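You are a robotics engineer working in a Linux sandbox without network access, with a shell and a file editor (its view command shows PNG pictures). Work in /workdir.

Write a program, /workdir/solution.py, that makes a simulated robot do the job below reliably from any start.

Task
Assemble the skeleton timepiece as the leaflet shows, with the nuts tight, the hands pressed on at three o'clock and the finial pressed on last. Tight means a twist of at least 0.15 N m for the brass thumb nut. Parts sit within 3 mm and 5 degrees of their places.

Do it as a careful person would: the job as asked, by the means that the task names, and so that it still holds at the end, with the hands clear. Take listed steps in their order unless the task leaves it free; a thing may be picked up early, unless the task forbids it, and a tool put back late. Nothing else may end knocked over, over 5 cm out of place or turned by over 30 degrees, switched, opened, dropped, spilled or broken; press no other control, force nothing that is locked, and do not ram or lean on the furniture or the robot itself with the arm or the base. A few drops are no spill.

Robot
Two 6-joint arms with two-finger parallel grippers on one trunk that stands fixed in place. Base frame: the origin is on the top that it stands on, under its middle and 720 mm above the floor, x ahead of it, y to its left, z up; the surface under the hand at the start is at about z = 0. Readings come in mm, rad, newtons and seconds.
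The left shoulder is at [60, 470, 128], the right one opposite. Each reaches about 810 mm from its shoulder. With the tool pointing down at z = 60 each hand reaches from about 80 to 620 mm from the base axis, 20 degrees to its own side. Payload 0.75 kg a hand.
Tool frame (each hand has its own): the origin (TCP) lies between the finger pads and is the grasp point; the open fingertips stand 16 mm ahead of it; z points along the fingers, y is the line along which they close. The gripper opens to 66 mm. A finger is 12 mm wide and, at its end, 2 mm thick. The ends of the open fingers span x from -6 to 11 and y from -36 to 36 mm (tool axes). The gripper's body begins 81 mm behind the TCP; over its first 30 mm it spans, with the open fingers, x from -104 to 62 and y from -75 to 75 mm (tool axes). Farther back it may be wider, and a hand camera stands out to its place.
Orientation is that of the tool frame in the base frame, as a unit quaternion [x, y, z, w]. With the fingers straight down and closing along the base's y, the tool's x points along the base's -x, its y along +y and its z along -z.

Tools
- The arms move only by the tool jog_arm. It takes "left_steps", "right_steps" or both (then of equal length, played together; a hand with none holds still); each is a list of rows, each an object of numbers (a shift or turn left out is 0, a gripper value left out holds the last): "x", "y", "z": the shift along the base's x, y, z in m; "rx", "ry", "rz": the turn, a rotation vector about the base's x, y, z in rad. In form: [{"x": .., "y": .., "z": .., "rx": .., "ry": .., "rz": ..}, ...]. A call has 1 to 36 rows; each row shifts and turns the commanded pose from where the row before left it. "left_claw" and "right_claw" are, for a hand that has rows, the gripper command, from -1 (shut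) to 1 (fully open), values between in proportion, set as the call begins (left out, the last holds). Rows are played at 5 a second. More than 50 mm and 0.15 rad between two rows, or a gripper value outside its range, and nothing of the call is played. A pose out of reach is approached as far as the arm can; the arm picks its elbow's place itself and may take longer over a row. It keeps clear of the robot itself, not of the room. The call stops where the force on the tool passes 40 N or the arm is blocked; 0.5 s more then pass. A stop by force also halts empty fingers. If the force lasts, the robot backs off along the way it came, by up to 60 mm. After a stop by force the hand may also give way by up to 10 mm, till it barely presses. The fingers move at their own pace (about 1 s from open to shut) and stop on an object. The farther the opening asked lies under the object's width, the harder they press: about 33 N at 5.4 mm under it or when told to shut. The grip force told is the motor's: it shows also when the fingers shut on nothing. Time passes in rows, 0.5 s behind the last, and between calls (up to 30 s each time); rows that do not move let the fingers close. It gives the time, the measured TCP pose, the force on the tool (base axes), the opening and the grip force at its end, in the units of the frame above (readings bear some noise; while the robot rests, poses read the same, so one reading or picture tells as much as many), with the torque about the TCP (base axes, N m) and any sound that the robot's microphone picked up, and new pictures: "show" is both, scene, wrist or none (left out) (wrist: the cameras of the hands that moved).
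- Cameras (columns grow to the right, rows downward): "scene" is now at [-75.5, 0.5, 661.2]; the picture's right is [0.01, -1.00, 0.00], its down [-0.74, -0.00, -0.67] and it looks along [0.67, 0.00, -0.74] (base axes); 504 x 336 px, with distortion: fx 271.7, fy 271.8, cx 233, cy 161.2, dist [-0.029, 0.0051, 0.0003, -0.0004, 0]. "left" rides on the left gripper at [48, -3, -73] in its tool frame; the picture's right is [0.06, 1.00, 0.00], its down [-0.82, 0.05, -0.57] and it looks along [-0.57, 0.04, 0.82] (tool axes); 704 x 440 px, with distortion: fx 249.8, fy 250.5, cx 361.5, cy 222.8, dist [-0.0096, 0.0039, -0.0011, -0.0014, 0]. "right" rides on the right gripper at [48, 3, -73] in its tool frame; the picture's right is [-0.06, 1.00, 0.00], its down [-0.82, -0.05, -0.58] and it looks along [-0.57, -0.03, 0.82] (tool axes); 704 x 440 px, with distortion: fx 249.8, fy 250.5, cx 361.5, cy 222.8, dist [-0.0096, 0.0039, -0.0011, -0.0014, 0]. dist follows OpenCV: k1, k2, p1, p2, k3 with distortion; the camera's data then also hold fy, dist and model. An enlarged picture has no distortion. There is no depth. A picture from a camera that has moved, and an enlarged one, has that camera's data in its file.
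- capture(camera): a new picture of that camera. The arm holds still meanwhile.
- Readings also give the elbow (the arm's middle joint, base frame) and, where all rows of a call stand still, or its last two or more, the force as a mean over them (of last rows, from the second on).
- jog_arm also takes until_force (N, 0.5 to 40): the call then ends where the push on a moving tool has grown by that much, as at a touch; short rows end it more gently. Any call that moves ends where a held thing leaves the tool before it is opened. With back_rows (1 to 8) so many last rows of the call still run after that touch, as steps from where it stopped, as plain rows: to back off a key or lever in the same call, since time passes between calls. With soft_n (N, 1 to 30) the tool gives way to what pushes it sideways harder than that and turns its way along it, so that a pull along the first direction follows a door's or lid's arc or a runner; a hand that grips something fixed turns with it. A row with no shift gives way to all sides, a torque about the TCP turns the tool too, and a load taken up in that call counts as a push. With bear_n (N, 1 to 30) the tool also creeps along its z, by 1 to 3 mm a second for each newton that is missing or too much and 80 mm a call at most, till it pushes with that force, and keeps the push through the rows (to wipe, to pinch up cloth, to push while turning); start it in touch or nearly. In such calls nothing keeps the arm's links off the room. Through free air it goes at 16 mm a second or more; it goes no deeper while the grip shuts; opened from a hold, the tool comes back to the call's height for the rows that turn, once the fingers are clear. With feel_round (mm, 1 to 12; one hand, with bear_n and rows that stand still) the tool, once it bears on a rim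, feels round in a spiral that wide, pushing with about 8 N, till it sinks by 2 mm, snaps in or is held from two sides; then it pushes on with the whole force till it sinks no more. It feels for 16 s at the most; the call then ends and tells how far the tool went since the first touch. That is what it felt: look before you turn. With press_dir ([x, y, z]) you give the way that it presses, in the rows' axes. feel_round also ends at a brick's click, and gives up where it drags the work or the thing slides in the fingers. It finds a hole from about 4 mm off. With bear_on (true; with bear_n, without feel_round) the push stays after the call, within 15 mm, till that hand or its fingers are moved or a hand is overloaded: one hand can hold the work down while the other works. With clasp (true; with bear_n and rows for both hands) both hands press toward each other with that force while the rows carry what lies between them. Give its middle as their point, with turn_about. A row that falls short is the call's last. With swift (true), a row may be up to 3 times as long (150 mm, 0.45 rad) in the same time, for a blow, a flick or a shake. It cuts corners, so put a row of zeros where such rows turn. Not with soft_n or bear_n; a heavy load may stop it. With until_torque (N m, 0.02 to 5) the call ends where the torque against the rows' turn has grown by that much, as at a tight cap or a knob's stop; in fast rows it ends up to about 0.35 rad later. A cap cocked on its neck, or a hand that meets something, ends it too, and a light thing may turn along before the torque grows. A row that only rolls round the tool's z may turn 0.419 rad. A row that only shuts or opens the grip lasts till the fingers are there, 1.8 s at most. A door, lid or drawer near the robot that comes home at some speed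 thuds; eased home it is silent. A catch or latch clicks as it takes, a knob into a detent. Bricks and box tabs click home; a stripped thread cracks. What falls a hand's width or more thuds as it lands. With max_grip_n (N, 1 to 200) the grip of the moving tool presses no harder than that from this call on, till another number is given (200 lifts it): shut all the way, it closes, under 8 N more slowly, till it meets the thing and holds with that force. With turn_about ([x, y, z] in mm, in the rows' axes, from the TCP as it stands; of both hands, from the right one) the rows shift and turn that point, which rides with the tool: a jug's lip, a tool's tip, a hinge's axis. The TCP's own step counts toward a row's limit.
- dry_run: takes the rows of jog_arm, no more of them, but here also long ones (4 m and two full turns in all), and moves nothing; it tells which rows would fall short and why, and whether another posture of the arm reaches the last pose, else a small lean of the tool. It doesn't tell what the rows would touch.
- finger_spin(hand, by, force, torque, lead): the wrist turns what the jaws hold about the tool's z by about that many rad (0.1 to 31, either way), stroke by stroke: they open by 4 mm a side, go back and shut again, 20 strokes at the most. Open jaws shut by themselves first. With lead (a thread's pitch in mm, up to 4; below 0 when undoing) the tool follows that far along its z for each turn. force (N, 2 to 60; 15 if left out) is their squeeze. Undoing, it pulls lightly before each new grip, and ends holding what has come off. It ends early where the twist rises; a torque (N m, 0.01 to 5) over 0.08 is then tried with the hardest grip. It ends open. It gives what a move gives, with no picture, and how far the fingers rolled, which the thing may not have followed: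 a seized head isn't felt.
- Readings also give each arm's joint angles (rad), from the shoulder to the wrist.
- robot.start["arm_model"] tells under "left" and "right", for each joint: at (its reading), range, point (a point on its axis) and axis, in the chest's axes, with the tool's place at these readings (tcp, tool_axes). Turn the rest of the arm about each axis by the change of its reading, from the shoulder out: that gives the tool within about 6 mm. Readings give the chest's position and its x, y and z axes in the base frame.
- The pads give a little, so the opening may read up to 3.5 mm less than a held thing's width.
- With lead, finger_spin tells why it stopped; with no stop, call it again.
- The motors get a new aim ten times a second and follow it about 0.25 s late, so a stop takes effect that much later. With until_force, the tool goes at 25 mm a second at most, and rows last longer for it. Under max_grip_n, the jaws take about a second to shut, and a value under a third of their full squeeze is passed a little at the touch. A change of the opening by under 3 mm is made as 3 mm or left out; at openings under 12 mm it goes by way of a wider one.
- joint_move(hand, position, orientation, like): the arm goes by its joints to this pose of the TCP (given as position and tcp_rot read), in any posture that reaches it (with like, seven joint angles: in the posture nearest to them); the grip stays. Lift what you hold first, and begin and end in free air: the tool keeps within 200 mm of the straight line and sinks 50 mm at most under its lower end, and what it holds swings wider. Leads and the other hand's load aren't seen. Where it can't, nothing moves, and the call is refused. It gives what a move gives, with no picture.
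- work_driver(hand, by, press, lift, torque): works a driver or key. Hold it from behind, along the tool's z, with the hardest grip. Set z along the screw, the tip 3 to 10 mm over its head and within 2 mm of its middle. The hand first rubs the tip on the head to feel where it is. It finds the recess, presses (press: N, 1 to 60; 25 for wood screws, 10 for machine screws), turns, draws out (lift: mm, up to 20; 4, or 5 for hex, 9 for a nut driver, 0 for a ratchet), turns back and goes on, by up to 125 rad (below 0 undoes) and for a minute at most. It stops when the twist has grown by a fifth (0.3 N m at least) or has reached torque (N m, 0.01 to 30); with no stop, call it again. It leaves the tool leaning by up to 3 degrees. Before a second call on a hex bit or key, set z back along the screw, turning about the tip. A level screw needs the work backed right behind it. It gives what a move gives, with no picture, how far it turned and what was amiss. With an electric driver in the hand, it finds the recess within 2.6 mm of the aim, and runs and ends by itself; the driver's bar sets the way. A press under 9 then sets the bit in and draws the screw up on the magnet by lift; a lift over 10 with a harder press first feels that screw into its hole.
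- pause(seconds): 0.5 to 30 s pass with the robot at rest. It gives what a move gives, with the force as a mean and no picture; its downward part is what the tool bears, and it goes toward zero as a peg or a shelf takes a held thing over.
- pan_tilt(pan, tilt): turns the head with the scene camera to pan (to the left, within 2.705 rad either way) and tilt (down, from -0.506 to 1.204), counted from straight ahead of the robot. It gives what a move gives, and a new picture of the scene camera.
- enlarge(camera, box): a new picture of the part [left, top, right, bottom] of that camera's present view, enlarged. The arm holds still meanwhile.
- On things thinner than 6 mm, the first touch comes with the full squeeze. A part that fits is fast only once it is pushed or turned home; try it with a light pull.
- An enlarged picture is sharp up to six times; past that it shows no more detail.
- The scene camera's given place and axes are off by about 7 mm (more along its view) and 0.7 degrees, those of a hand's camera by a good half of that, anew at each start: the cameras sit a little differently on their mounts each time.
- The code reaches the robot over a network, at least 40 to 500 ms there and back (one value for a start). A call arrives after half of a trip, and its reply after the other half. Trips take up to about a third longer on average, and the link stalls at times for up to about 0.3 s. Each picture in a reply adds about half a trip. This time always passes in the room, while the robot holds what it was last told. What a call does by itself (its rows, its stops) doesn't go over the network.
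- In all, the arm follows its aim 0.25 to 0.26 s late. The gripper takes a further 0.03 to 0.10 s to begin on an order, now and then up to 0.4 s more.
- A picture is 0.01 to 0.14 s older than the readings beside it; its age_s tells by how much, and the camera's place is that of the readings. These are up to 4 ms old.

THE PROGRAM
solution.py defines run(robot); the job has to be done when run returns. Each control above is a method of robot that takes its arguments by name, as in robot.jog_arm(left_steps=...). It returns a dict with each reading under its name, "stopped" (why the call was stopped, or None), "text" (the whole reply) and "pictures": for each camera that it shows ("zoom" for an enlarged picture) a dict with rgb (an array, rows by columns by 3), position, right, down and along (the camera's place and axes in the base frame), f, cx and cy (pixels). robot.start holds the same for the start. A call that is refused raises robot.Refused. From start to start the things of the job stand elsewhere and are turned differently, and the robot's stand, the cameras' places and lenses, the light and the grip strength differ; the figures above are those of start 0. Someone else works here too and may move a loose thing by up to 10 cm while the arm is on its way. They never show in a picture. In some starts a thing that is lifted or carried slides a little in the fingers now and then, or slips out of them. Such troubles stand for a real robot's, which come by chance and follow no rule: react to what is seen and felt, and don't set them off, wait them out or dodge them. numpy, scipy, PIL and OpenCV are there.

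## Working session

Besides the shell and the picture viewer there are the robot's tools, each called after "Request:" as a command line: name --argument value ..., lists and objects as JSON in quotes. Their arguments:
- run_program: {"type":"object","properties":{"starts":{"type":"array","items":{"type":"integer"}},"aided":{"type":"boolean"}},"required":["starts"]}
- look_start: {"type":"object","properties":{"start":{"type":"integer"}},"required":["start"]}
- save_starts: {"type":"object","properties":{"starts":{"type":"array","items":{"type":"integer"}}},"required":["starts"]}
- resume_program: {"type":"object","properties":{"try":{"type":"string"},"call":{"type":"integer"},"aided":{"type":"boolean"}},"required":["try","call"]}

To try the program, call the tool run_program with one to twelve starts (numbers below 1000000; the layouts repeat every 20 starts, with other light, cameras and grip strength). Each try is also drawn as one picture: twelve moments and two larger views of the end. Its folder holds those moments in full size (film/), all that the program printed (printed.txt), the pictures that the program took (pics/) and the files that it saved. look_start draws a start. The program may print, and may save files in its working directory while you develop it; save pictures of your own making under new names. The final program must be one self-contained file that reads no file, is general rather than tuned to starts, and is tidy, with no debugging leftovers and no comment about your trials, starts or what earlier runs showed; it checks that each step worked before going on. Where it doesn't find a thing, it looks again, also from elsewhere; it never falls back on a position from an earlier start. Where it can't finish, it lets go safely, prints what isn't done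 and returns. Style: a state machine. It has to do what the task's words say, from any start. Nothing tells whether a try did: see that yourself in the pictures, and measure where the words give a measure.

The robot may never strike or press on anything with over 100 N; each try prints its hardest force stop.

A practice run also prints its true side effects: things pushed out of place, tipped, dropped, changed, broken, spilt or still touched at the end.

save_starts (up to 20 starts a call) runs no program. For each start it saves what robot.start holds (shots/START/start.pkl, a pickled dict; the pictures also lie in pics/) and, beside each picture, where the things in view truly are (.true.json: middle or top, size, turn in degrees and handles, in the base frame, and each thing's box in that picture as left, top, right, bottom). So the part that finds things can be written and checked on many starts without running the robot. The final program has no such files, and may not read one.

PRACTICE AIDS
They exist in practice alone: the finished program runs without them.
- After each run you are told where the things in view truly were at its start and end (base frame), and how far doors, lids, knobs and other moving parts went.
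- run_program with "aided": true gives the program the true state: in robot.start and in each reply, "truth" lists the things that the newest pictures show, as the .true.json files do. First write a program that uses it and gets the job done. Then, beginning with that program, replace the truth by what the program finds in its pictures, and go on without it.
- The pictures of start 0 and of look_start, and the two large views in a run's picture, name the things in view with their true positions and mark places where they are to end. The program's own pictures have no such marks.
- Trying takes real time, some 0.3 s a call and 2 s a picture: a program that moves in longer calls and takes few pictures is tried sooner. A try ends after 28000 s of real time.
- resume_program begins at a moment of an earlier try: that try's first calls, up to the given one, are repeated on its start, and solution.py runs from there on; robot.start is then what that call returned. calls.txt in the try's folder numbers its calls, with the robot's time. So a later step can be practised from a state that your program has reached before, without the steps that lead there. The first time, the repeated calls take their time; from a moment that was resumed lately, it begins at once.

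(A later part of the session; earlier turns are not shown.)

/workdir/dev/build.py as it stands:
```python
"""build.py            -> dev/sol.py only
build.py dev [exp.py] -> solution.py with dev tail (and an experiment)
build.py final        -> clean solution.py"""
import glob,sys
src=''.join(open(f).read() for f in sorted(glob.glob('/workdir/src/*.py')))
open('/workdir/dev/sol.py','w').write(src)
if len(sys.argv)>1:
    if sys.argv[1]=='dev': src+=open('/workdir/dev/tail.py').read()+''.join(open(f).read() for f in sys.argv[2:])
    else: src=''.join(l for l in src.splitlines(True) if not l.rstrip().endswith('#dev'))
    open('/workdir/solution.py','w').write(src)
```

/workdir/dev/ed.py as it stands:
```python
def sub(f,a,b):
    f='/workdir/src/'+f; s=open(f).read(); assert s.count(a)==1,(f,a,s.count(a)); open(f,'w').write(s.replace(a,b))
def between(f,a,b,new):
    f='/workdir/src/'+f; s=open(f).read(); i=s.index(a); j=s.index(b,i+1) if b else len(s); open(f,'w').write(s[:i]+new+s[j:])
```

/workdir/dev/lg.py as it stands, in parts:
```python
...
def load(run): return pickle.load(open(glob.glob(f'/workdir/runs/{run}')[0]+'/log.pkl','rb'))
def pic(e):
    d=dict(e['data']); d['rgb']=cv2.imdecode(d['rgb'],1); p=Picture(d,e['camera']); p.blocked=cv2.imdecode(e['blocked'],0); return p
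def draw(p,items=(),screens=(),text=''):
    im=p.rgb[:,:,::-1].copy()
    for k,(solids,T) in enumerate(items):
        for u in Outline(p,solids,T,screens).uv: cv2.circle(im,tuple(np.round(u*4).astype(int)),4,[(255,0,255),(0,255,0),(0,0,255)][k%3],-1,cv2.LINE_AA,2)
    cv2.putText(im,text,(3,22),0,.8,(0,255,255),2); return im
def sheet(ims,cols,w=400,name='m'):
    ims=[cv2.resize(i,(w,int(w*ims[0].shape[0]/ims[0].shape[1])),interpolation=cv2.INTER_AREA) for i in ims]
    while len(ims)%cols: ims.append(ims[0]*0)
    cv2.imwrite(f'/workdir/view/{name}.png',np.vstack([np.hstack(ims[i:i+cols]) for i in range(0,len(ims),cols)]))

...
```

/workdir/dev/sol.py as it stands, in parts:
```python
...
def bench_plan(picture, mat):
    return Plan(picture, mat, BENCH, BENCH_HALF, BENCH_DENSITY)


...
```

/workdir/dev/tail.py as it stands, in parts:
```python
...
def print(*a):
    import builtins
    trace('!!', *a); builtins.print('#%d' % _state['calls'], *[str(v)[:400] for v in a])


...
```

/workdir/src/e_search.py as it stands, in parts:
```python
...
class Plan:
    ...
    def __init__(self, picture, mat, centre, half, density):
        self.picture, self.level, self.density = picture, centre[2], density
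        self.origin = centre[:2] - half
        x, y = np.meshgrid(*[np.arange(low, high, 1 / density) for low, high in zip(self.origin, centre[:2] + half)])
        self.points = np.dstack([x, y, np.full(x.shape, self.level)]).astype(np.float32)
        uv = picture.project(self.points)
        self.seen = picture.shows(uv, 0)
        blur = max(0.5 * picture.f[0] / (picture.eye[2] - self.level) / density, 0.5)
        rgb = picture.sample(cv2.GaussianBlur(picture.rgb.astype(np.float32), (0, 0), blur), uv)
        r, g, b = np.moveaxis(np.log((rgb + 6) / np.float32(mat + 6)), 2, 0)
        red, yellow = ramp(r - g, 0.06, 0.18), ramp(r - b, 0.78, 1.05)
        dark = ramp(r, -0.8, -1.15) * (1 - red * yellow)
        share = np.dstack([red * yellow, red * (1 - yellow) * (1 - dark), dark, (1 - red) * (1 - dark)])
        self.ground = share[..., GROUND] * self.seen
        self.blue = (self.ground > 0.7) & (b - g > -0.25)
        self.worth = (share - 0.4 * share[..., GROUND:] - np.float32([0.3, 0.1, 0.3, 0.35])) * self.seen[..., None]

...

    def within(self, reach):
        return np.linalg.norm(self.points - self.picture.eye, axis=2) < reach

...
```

View /workdir/runs/034_start3/film.png

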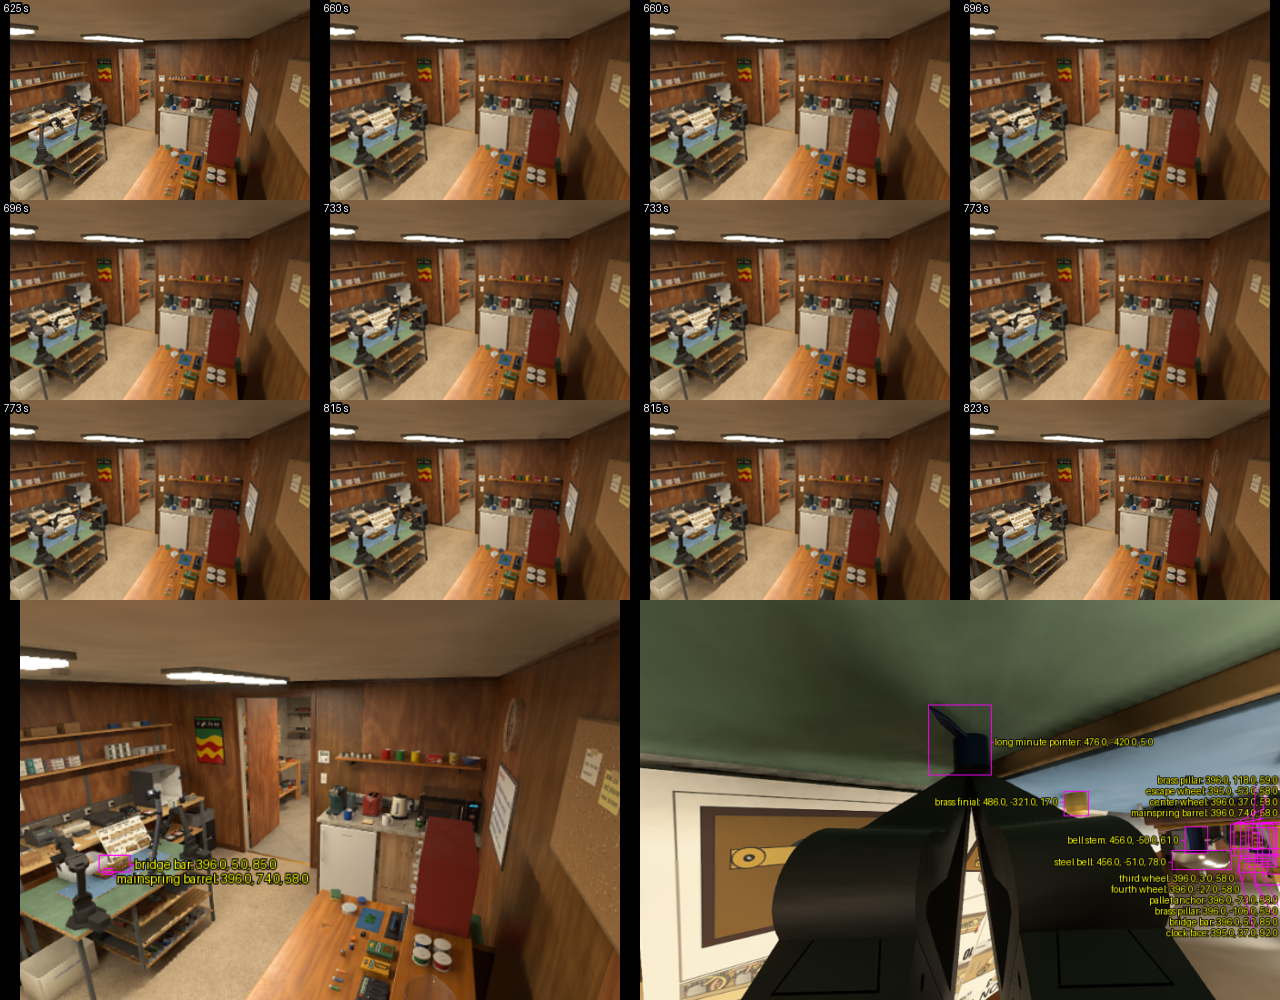

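```bash
cd /workdir && cat dev/v2.py dev/lg.py; python - <<'E'
import pickle
T=pickle.load(open('dev/truth20.pkl','rb'))
for t in T[3]: print({k:v for k,v in t.items() if k!='box'})
E
```

```text
"""v2.py RUN first last [cols width]: logged pictures between two call numbers, with their marks"""
from lg import *
B={k.name:k for k in KINDS+[BRIDGE,PLATE]}
L=load(sys.argv[1]); a,b=int(sys.argv[2]),int(sys.argv[3]); ims=[]
for e in L:
    if a<=e['call']<=b:
        M=e.get('marks',[]); p=pic(e); im=p.rgb[:,:,::-1].copy()
        if max(im.shape)<900: im=cv2.resize(im,None,fx=1,fy=1)
        for k,(n,T) in enumerate(M):
            for u in Outline(p,PLATE_MARKS if n=='plate' else B[n].solids,T,[(B[m].solids,U) for m,U in M if m!=n]).uv: cv2.circle(im,tuple(np.round(u*4).astype(int)),4,[(255,0,255),(0,255,0),(0,0,255)][k%3],-1,cv2.LINE_AA,2)
        cv2.putText(im,'%d %s'%(e['call'],e['tag']),(3,22),0,.8,(0,255,255),2); ims.append(im)
cols=int(sys.argv[4]) if len(sys.argv)>4 else 3
sheet(ims,cols,int(sys.argv[5]) if len(sys.argv)>5 else 1900//cols)
import sys; sys.path.insert(0,'/workdir/dev')
import os; os.environ["OPENBLAS_NUM_THREADS"]="1"
from sol import *
import pickle,time,glob
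np.set_printoptions(suppress=True,linewidth=170,precision=2)
def load(run): return pickle.load(open(glob.glob(f'/workdir/runs/{run}')[0]+'/log.pkl','rb'))
def pic(e):
    d=dict(e['data']); d['rgb']=cv2.imdecode(d['rgb'],1); p=Picture(d,e['camera']); p.blocked=cv2.imdecode(e['blocked'],0); return p
def draw(p,items=(),screens=(),text=''):
    im=p.rgb[:,:,::-1].copy()
    for k,(solids,T) in enumerate(items):
        for u in Outline(p,solids,T,screens).uv: cv2.circle(im,tuple(np.round(u*4).astype(int)),4,[(255,0,255),(0,255,0),(0,0,255)][k%3],-1,cv2.LINE_AA,2)
    cv2.putText(im,text,(3,22),0,.8,(0,255,255),2); return im
def sheet(ims,cols,w=400,name='m'):
    ims=[cv2.resize(i,(w,int(w*ims[0].shape[0]/ims[0].shape[1])),interpolation=cv2.INTER_AREA) for i in ims]
    while len(ims)%cols: ims.append(ims[0]*0)
    cv2.imwrite(f'/workdir/view/{name}.png',np.vstack([np.hstack(ims[i:i+cols]) for i in range(0,len(ims),cols)]))

def plate_true(s):
    s%=20
    return pose([368 if s==18 else 418,-50 if s in(4,11) else 50 if s in(12,15) else 0,36])
{'name': 'mainspring barrel', 'centre': [521.0, 343.0, 32.0], 'size': [59.0, 59.0, 44.0], 'yaw': 81.0, 'tilt': 0, 'foot_top_z': [10.0, 54.0]}
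{'name': 'center wheel', 'centre': [361.0, 331.0, 32.0], 'size': [53.0, 53.0, 44.0], 'yaw': -102.0, 'tilt': 0, 'foot_top_z': [10.0, 54.0]}
{'name': 'third wheel', 'centre': [440.0, 265.0, 32.0], 'size': [45.0, 45.0, 44.0], 'yaw': -180.0, 'tilt': 0, 'foot_top_z': [10.0, 54.0]}
{'name': 'fourth wheel', 'centre': [468.0, 183.0, 32.0], 'size': [39.0, 39.0, 44.0], 'yaw': 139.0, 'tilt': 0, 'foot_top_z': [10.0, 54.0]}
{'name': 'escape wheel', 'centre': [234.0, 163.0, 32.0], 'size': [29.0, 29.0, 44.0], 'yaw': -163.0, 'tilt': 0, 'foot_top_z': [10.0, 54.0]}
{'name': 'pallet anchor', 'centre': [346.0, 191.0, 32.0], 'size': [25.0, 39.0, 44.0], 'yaw': 37.0, 'tilt': 0, 'foot_top_z': [10.0, 54.0]}
{'name': 'brass pillar', 'centre': [306.0, 335.0, 33.0], 'size': [18.0, 18.0, 45.0], 'yaw': -90.0, 'tilt': 0, 'foot_top_z': [10.0, 55.0]}
{'name': 'brass pillar', 'centre': [211.0, 112.0, 33.0], 'size': [18.0, 18.0, 45.0], 'yaw': 12.0, 'tilt': 0, 'foot_top_z': [10.0, 55.0]}
{'name': 'bridge bar', 'centre': [281.0, 0.0, 24.0], 'size': [248.0, 20.0, 8.0], 'yaw': -90.0, 'tilt': 0, 'foot_top_z': [20.0, 28.0]}
{'name': 'clock face', 'centre': [412.0, -378.0, 18.0], 'size': [56.0, 56.0, 13.0], 'yaw': 155.0, 'tilt': 13, 'foot_top_z': [5.0, 32.0]}
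{'name': 'bell stem', 'centre': [448.0, -209.0, 35.0], 'size': [16.0, 16.0, 50.0], 'yaw': 77.0, 'tilt': 0, 'foot_top_z': [10.0, 60.0]}
{'name': 'steel bell', 'centre': [481.0, -270.0, 20.0], 'size': [52.0, 52.0, 20.0], 'yaw': -90.0, 'tilt': 0, 'foot_top_z': [10.0, 30.0]}
{'name': 'brass thumb nut', 'centre': [326.0, -190.0, 17.0], 'size': [23.0, 23.0, 13.0], 'yaw': -90.0, 'tilt': 0, 'foot_top_z': [10.0, 23.0]}
{'name': 'brass thumb nut', 'centre': [326.0, -260.0, 17.0], 'size': [23.0, 23.0, 13.0], 'yaw': -90.0, 'tilt': 0, 'foot_top_z': [10.0, 23.0]}
{'name': 'brass thumb nut', 'centre': [316.0, -330.0, 17.0], 'size': [23.0, 23.0, 13.0], 'yaw': -90.0, 'tilt': 0, 'foot_top_z': [10.0, 23.0]}
{'name': 'short hour pointer', 'centre': [366.0, -209.0, 15.0], 'size': [23.0, 12.0, 10.0], 'yaw': 63.0, 'tilt': 0, 'foot_top_z': [10.0, 20.0]}
{'name': 'brass finial', 'centre': [486.0, -321.0, 17.0], 'size': [13.0, 13.0, 13.0], 'yaw': 110.0, 'tilt': 0, 'foot_top_z': [10.0, 23.0]}
{'name': 'timepiece back plate', 'centre': [418.0, 0.0, 68.0], 'size': [270.0, 145.0, 116.0], 'yaw': -90.0, 'tilt': 0, 'foot_top_z': [10.0, 126.0]}
{'name': 'long minute pointer', 'centre': [501.0, -404.0, 5.0], 'size': [12.0, 32.0, 10.0], 'yaw': 143.0, 'tilt': 0, 'foot_top_z': [0.0, 10.0]}
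{'name': 'clock job board', 'centre': [366.0, 0.0, 12.0], 'size': [780.0, 330.0, 24.0], 'yaw': -90.0, 'tilt': 0, 'foot_top_z': [0.0, 24.0]}
{'name': 'orange t-shirt', 'centre': [653.0, 110.0, 39.0], 'corners': [[691.0, 195.0, 14.0], [544.0, 178.0, 8.0], [624.0, 10.0, 10.0], [745.0, 42.0, 14.0]], 'top_z': 131.0, 'own_corners': [[572.0, 115.0, 6.0], [648.0, 133.0, 5.0], [669.0, 12.0, 5.0], [592.0, 183.0, 7.0]], 'lies_open': 0.17, 'neck': [743.0, 57.0, 5.0]}
{'name': 'small wash tub', 'centre': [644.0, 100.0, 45.0], 'size': [300.0, 214.0, 90.0], 'yaw': -90.0, 'tilt': 0, 'foot_top_z': [0.0, 90.0]}
{'name': 'parcel', 'centre': [843.0, 360.0, 188.0], 'size': [130.0, 90.0, 55.0], 'yaw': -87.0, 'tilt': 0, 'foot_top_z': [160.0, 215.0]}
{'name': 'timepiece leaflet', 'centre': [640.0, -285.0, 133.0], 'size': [420.0, 193.0, 265.0], 'yaw': -90.0, 'tilt': 0, 'foot_top_z': [0.0, 265.0]}
```

```bash
cd /workdir/dev && cat > t23.py <<'E'
from lg import *
ims=[]
for run in ('024_start3','024_start6','024_start7','024_start13','012_start10','012_start12','012_start15','012_start16'):
    L=load(run); W=[e for e in L if e['wide'] and e['tag']=='sweep'][:12]
    for k in (2,9):
        if k<len(W): ims.append(draw(pic(W[k]),text=run))
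sheet(ims,4,470)
E
python t23.py; python - <<'E'
import pickle
T=pickle.load(open('/workdir/dev/truth20.pkl','rb'))
for s in sorted(T): print(s,[(t['name'][:12],t.get('centre')) for t in T[s] if t['name'] in('small wash tub','timepiece leaflet','clock job board')], [t['name'] for t in T[s] if t['name'] not in [u['name'] for u in T[3]]])
E
```

```text
0 [] []
1 [('clock job bo', [366.0, 0.0, 12.0]), ('small wash t', [644.0, 100.0, 45.0]), ('timepiece le', [640.0, -285.0, 133.0])] ['folded orange t-shirt', 'modular job board']
2 [('clock job bo', [366.0, 0.0, 12.0]), ('small wash t', [644.0, 100.0, 45.0]), ('timepiece le', [649.0, -306.0, 133.0])] []
3 [('clock job bo', [366.0, 0.0, 12.0]), ('small wash t', [644.0, 100.0, 45.0]), ('timepiece le', [640.0, -285.0, 133.0])] []
4 [('clock job bo', [366.0, -50.0, 12.0]), ('timepiece le', [640.0, -335.0, 133.0]), ('small wash t', [644.0, 50.0, 45.0])] ['rubber stamp', 'folded orange t-shirt', 'folded orange t-shirt', 'card in its pouch']
5 [] []
6 [('clock job bo', [366.0, 0.0, 12.0]), ('small wash t', [644.0, 100.0, 45.0]), ('timepiece le', [652.0, -306.0, 133.0])] ['rubber stamp', 'modular synthesizer case']
7 [('clock job bo', [366.0, 0.0, 12.0]), ('timepiece le', [653.0, -287.0, 133.0])] []
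8 [] []
9 [('clock job bo', [366.0, 0.0, 12.0]), ('timepiece le', [640.0, -285.0, 133.0]), ('small wash t', [644.0, 100.0, 45.0])] ['folded orange t-shirt', 'rubber stamp', 'packing slip', 'folded orange t-shirt', 'modular job board']
10 [('clock job bo', [366.0, 0.0, 12.0]), ('timepiece le', [640.0, -285.0, 133.0]), ('small wash t', [644.0, 100.0, 45.0])] ['rubber stamp', 'folded orange t-shirt', 'folded orange t-shirt', 'packing slip']
11 [] []
12 [('clock job bo', [366.0, 50.0, 12.0]), ('small wash t', [644.0, 150.0, 45.0]), ('timepiece le', [650.0, -245.0, 133.0])] ['rubber stamp', 'packing slip', 'folded orange t-shirt']
13 [('timepiece le', [643.0, -276.0, 133.0]), ('clock job bo', [366.0, 0.0, 12.0])] []
14 [] []
15 [('clock job bo', [366.0, 50.0, 12.0]), ('timepiece le', [640.0, -235.0, 133.0]), ('small wash t', [644.0, 150.0, 45.0])] ['rubber stamp', 'packing slip', 'folded orange t-shirt', 'folded orange t-shirt', 'hard drive']
16 [('clock job bo', [366.0, 0.0, 12.0]), ('timepiece le', [640.0, -285.0, 133.0])] []
17 [] []
18 [] []
19 [] []
```

View /workdir/view/m.png

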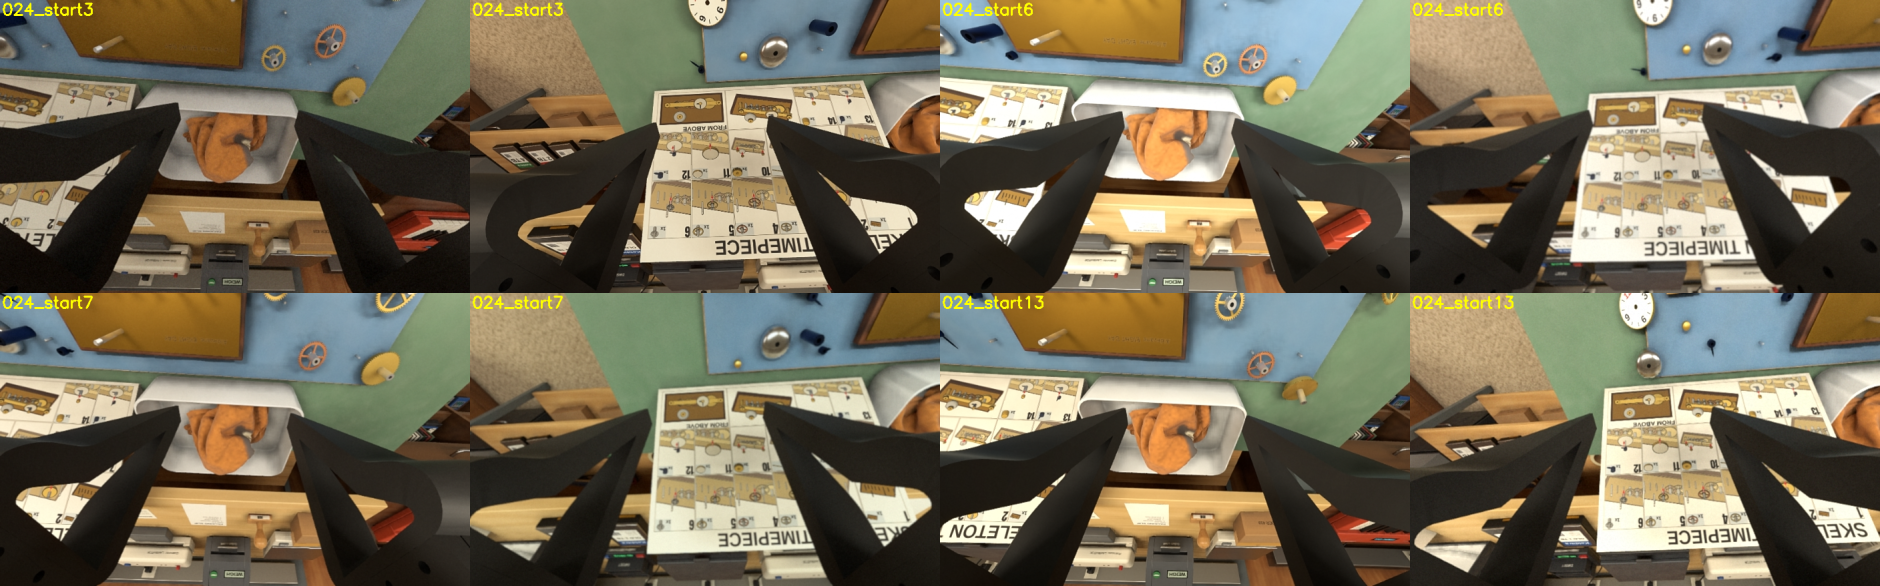

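```bash
cd /workdir/dev && python v2.py 034_start3 606 627 3 640; cat t20.py
```

```text
from lg import *
import sol
sol.trace=print; sol.mark=lambda *a:0
L={e['call']:e for e in load('031_start3')}
import gzip
o=pickle.load(gzip.open('/workdir/runs/031_start3/snap_664.pkl'))
T0=[p['T'] for p in o['scout']['scene']['parts'] if p['kind'][1]=='clock face'][0]
for c,T,reach in ((667,T0,14),(669,L[667]['marks'][0][1],4)):
    p=pic(L[c]); print(c,'dist',np.linalg.norm(p.eye-T[:3,3]))
    t=time.time(); fit=refine(p,DIAL,T,(),reach,0.06,reach/2,0.7); print(' ',fit.support,fit.T[:3,3],np.degrees(fit.T[2,:2]),time.time()-t)
    for tilt,depth in ((0.06,3.5),(0.1,5),(0.06,2)):
        f=refine(p,DIAL,fit.T,(),3,tilt,depth); U=turn_dial(p,DIAL,f.T); print('   again',tilt,depth,f.support,f.T[:3,3],np.degrees(f.T[2,:2]),np.degrees(heading(U[:3,0]))-90)
for c in (674,677,679,683,689,691):
    p=pic(L[c]); T=[m[1] for m in L[c]['marks'] if m[0]=='clock face'][0]; U=turn_dial(p,DIAL,T)
    P=[m[1] for m in L[c]['marks'] if m[0]=='plate']
    print(c,np.degrees(heading(T[:3,0]))-90,None if U is None else np.degrees(heading(U[:3,0]))-90,P and np.degrees(heading(P[0][:3,0])),[t['yaw'] for t in L[c]['truth'] if t['name']=='clock face'])
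for c in (695,698,701):
    p=pic(L[c]); P=[m[1] for m in L[c]['marks'] if m[0]=='plate'][0]; goal=P@pose([-22,38,49])
    guesses=[raised(goal,h) for h in np.arange(-2,13,2)]
    fit=seek_edges(p,DIAL.solids,guesses,DIAL.centre,stiffness([0.02, 0.02, 0.1], [1, 1, 3]), 1.5,[(PLATE_MARKS,P)],4)
    U=turn_dial(p,DIAL,fit.T); print(c,fit.support,(inv(goal)@fit.T)[:3,3],None if U is None else np.degrees(rotvec(inv(goal)@U)))
```

View /workdir/view/m.png

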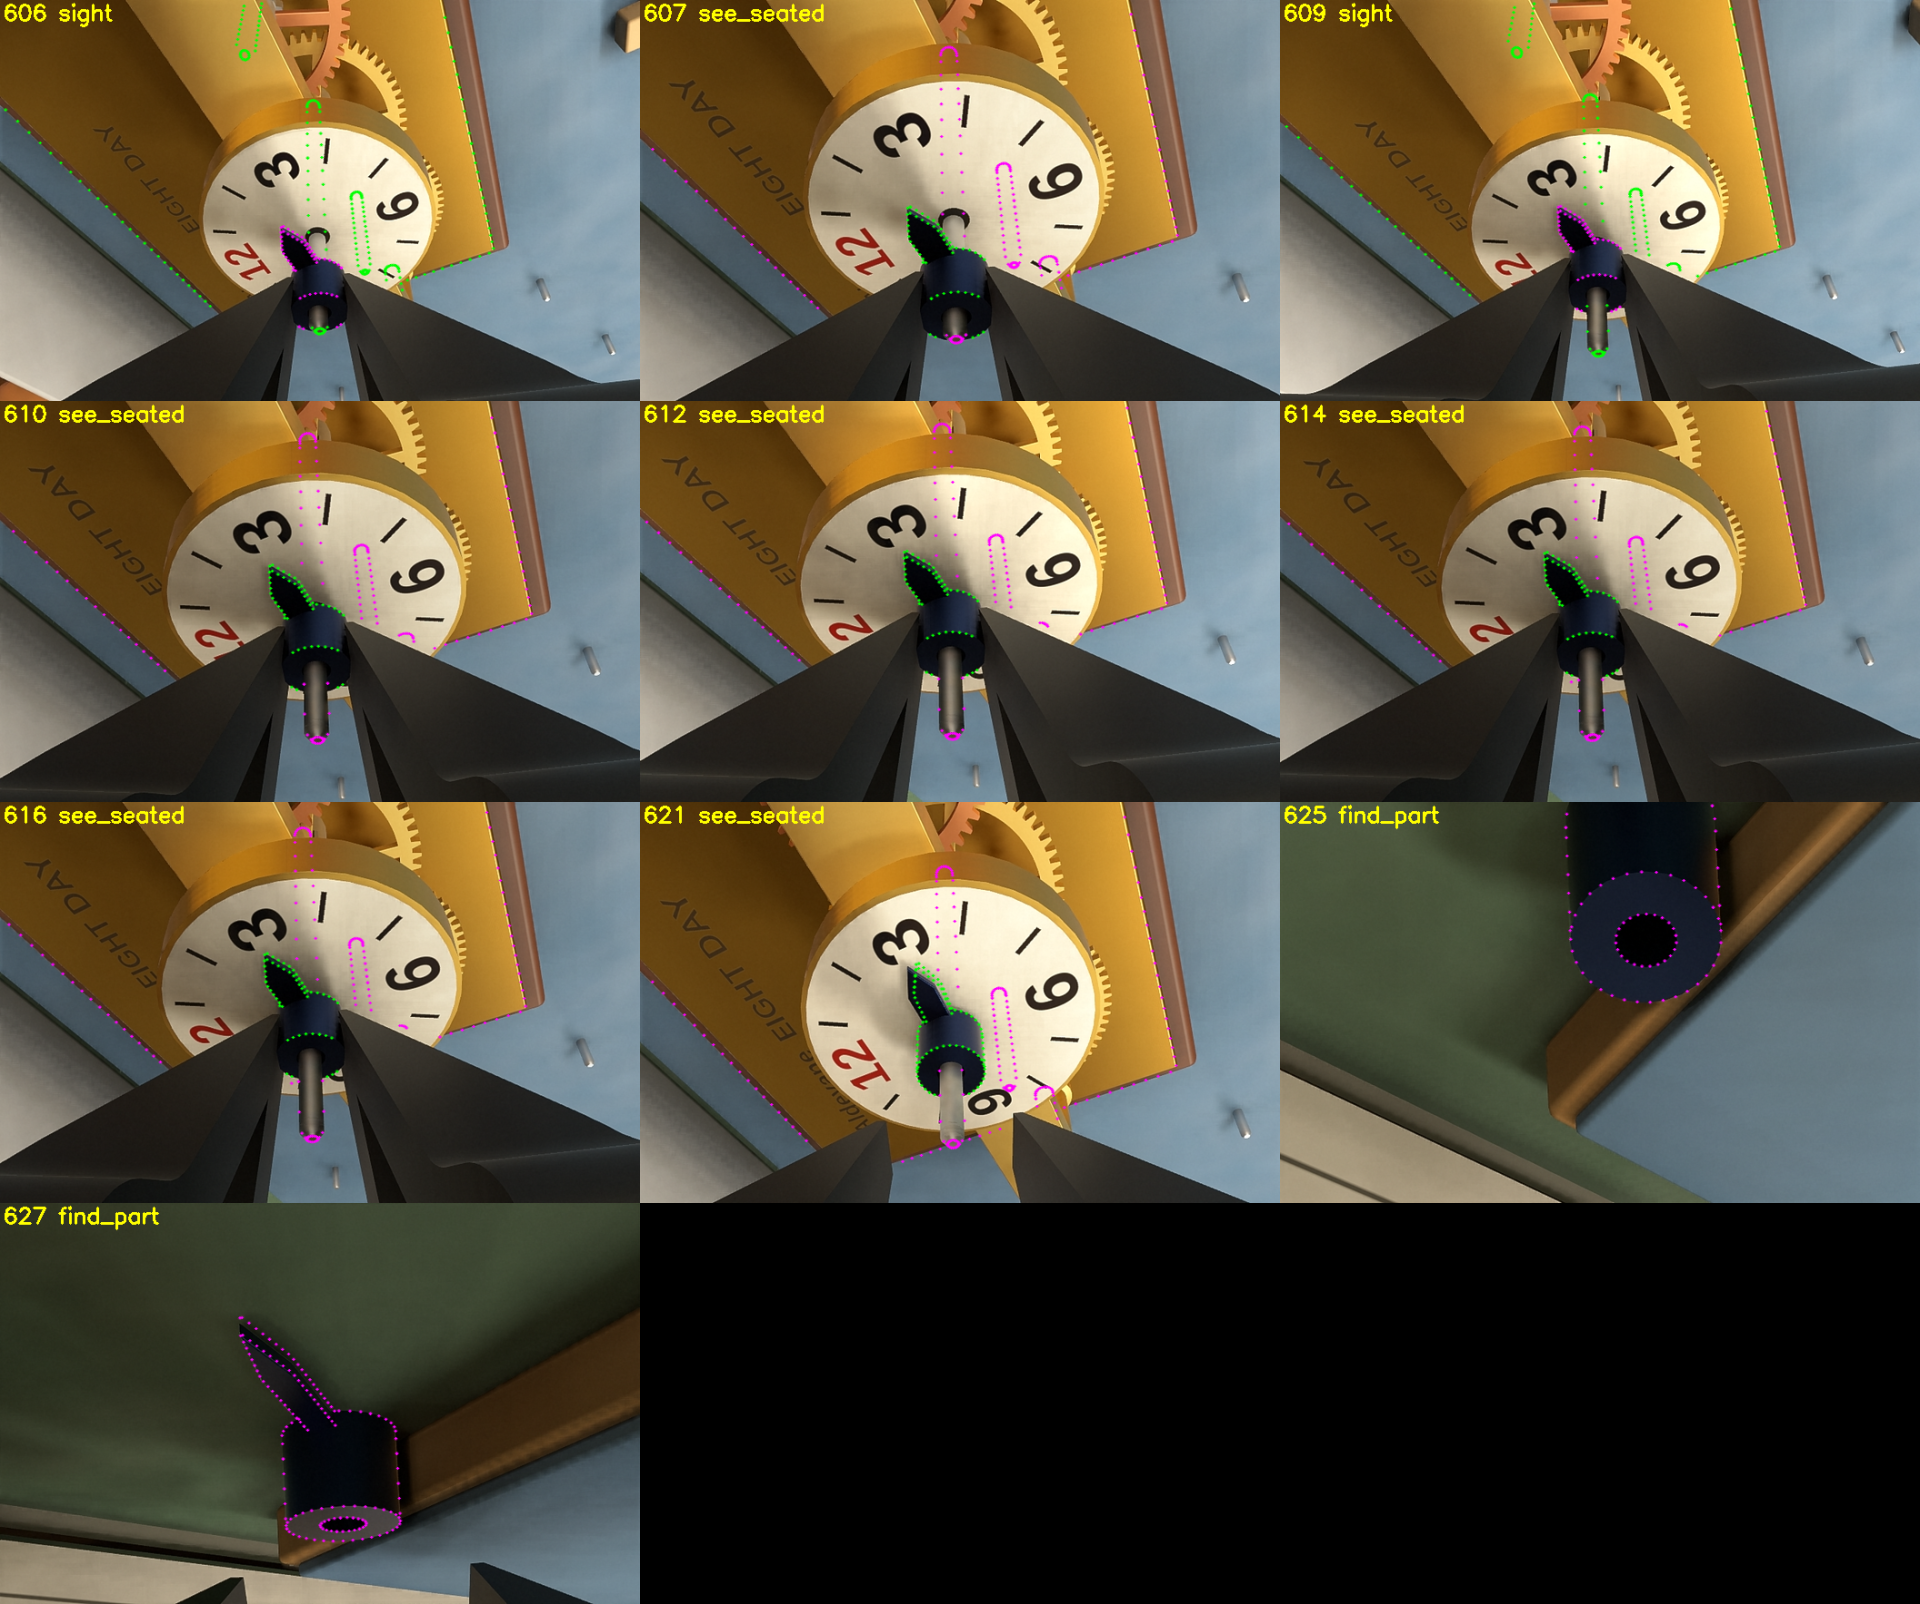

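```bash
cd /workdir/dev && python - <<'E'
from ed import *
sub('e_search.py',"""        self.blue = (self.ground""","""        self.shade = g
        self.blue = (self.ground""")
sub('e_search.py',"""    def within(self, reach):""","""    def printed(self):
        \"\"\"The cells that lie among many fine dark strokes.\"\"\"
        strokes = cv2.morphologyEx(self.shade, cv2.MORPH_BLACKHAT, np.ones((7, 7), np.uint8)) > 0.2
        busy, seen = (cv2.GaussianBlur(np.float32(mask), (0, 0), 22 * self.density) for mask in (strokes & self.seen, self.seen))
        return (busy > 0.12 * seen) & self.seen

    def within(self, reach):""")
E
python build.py; cat > t24.py <<'E'
from lg import *
ims=[]
for run in ('024_start3','024_start6','024_start7','024_start13','012_start10','012_start12','012_start15','012_start16','012_start4','012_start9'):
    L=load(run); W=[e for e in L if e['wide'] and e['tag'] in('sweep','survey')][:12]
    if not W: W=[e for e in L if e['wide']][-12:]
    n=0;s=0
    for e in W:
        pl=bench_plan(pic(e),e['mat']); near=pl.within(430)&pl.seen
        n=n+pl.printed()*near*1.0; s=s+near*1.0
    ims.append(np.dstack([n/np.maximum(s,1)*255,(n>0.5*s)*255,(s>0)*80]).astype(np.uint8))
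sheet(ims,5,300)
E
python t24.py
```

```text
(no output)
```

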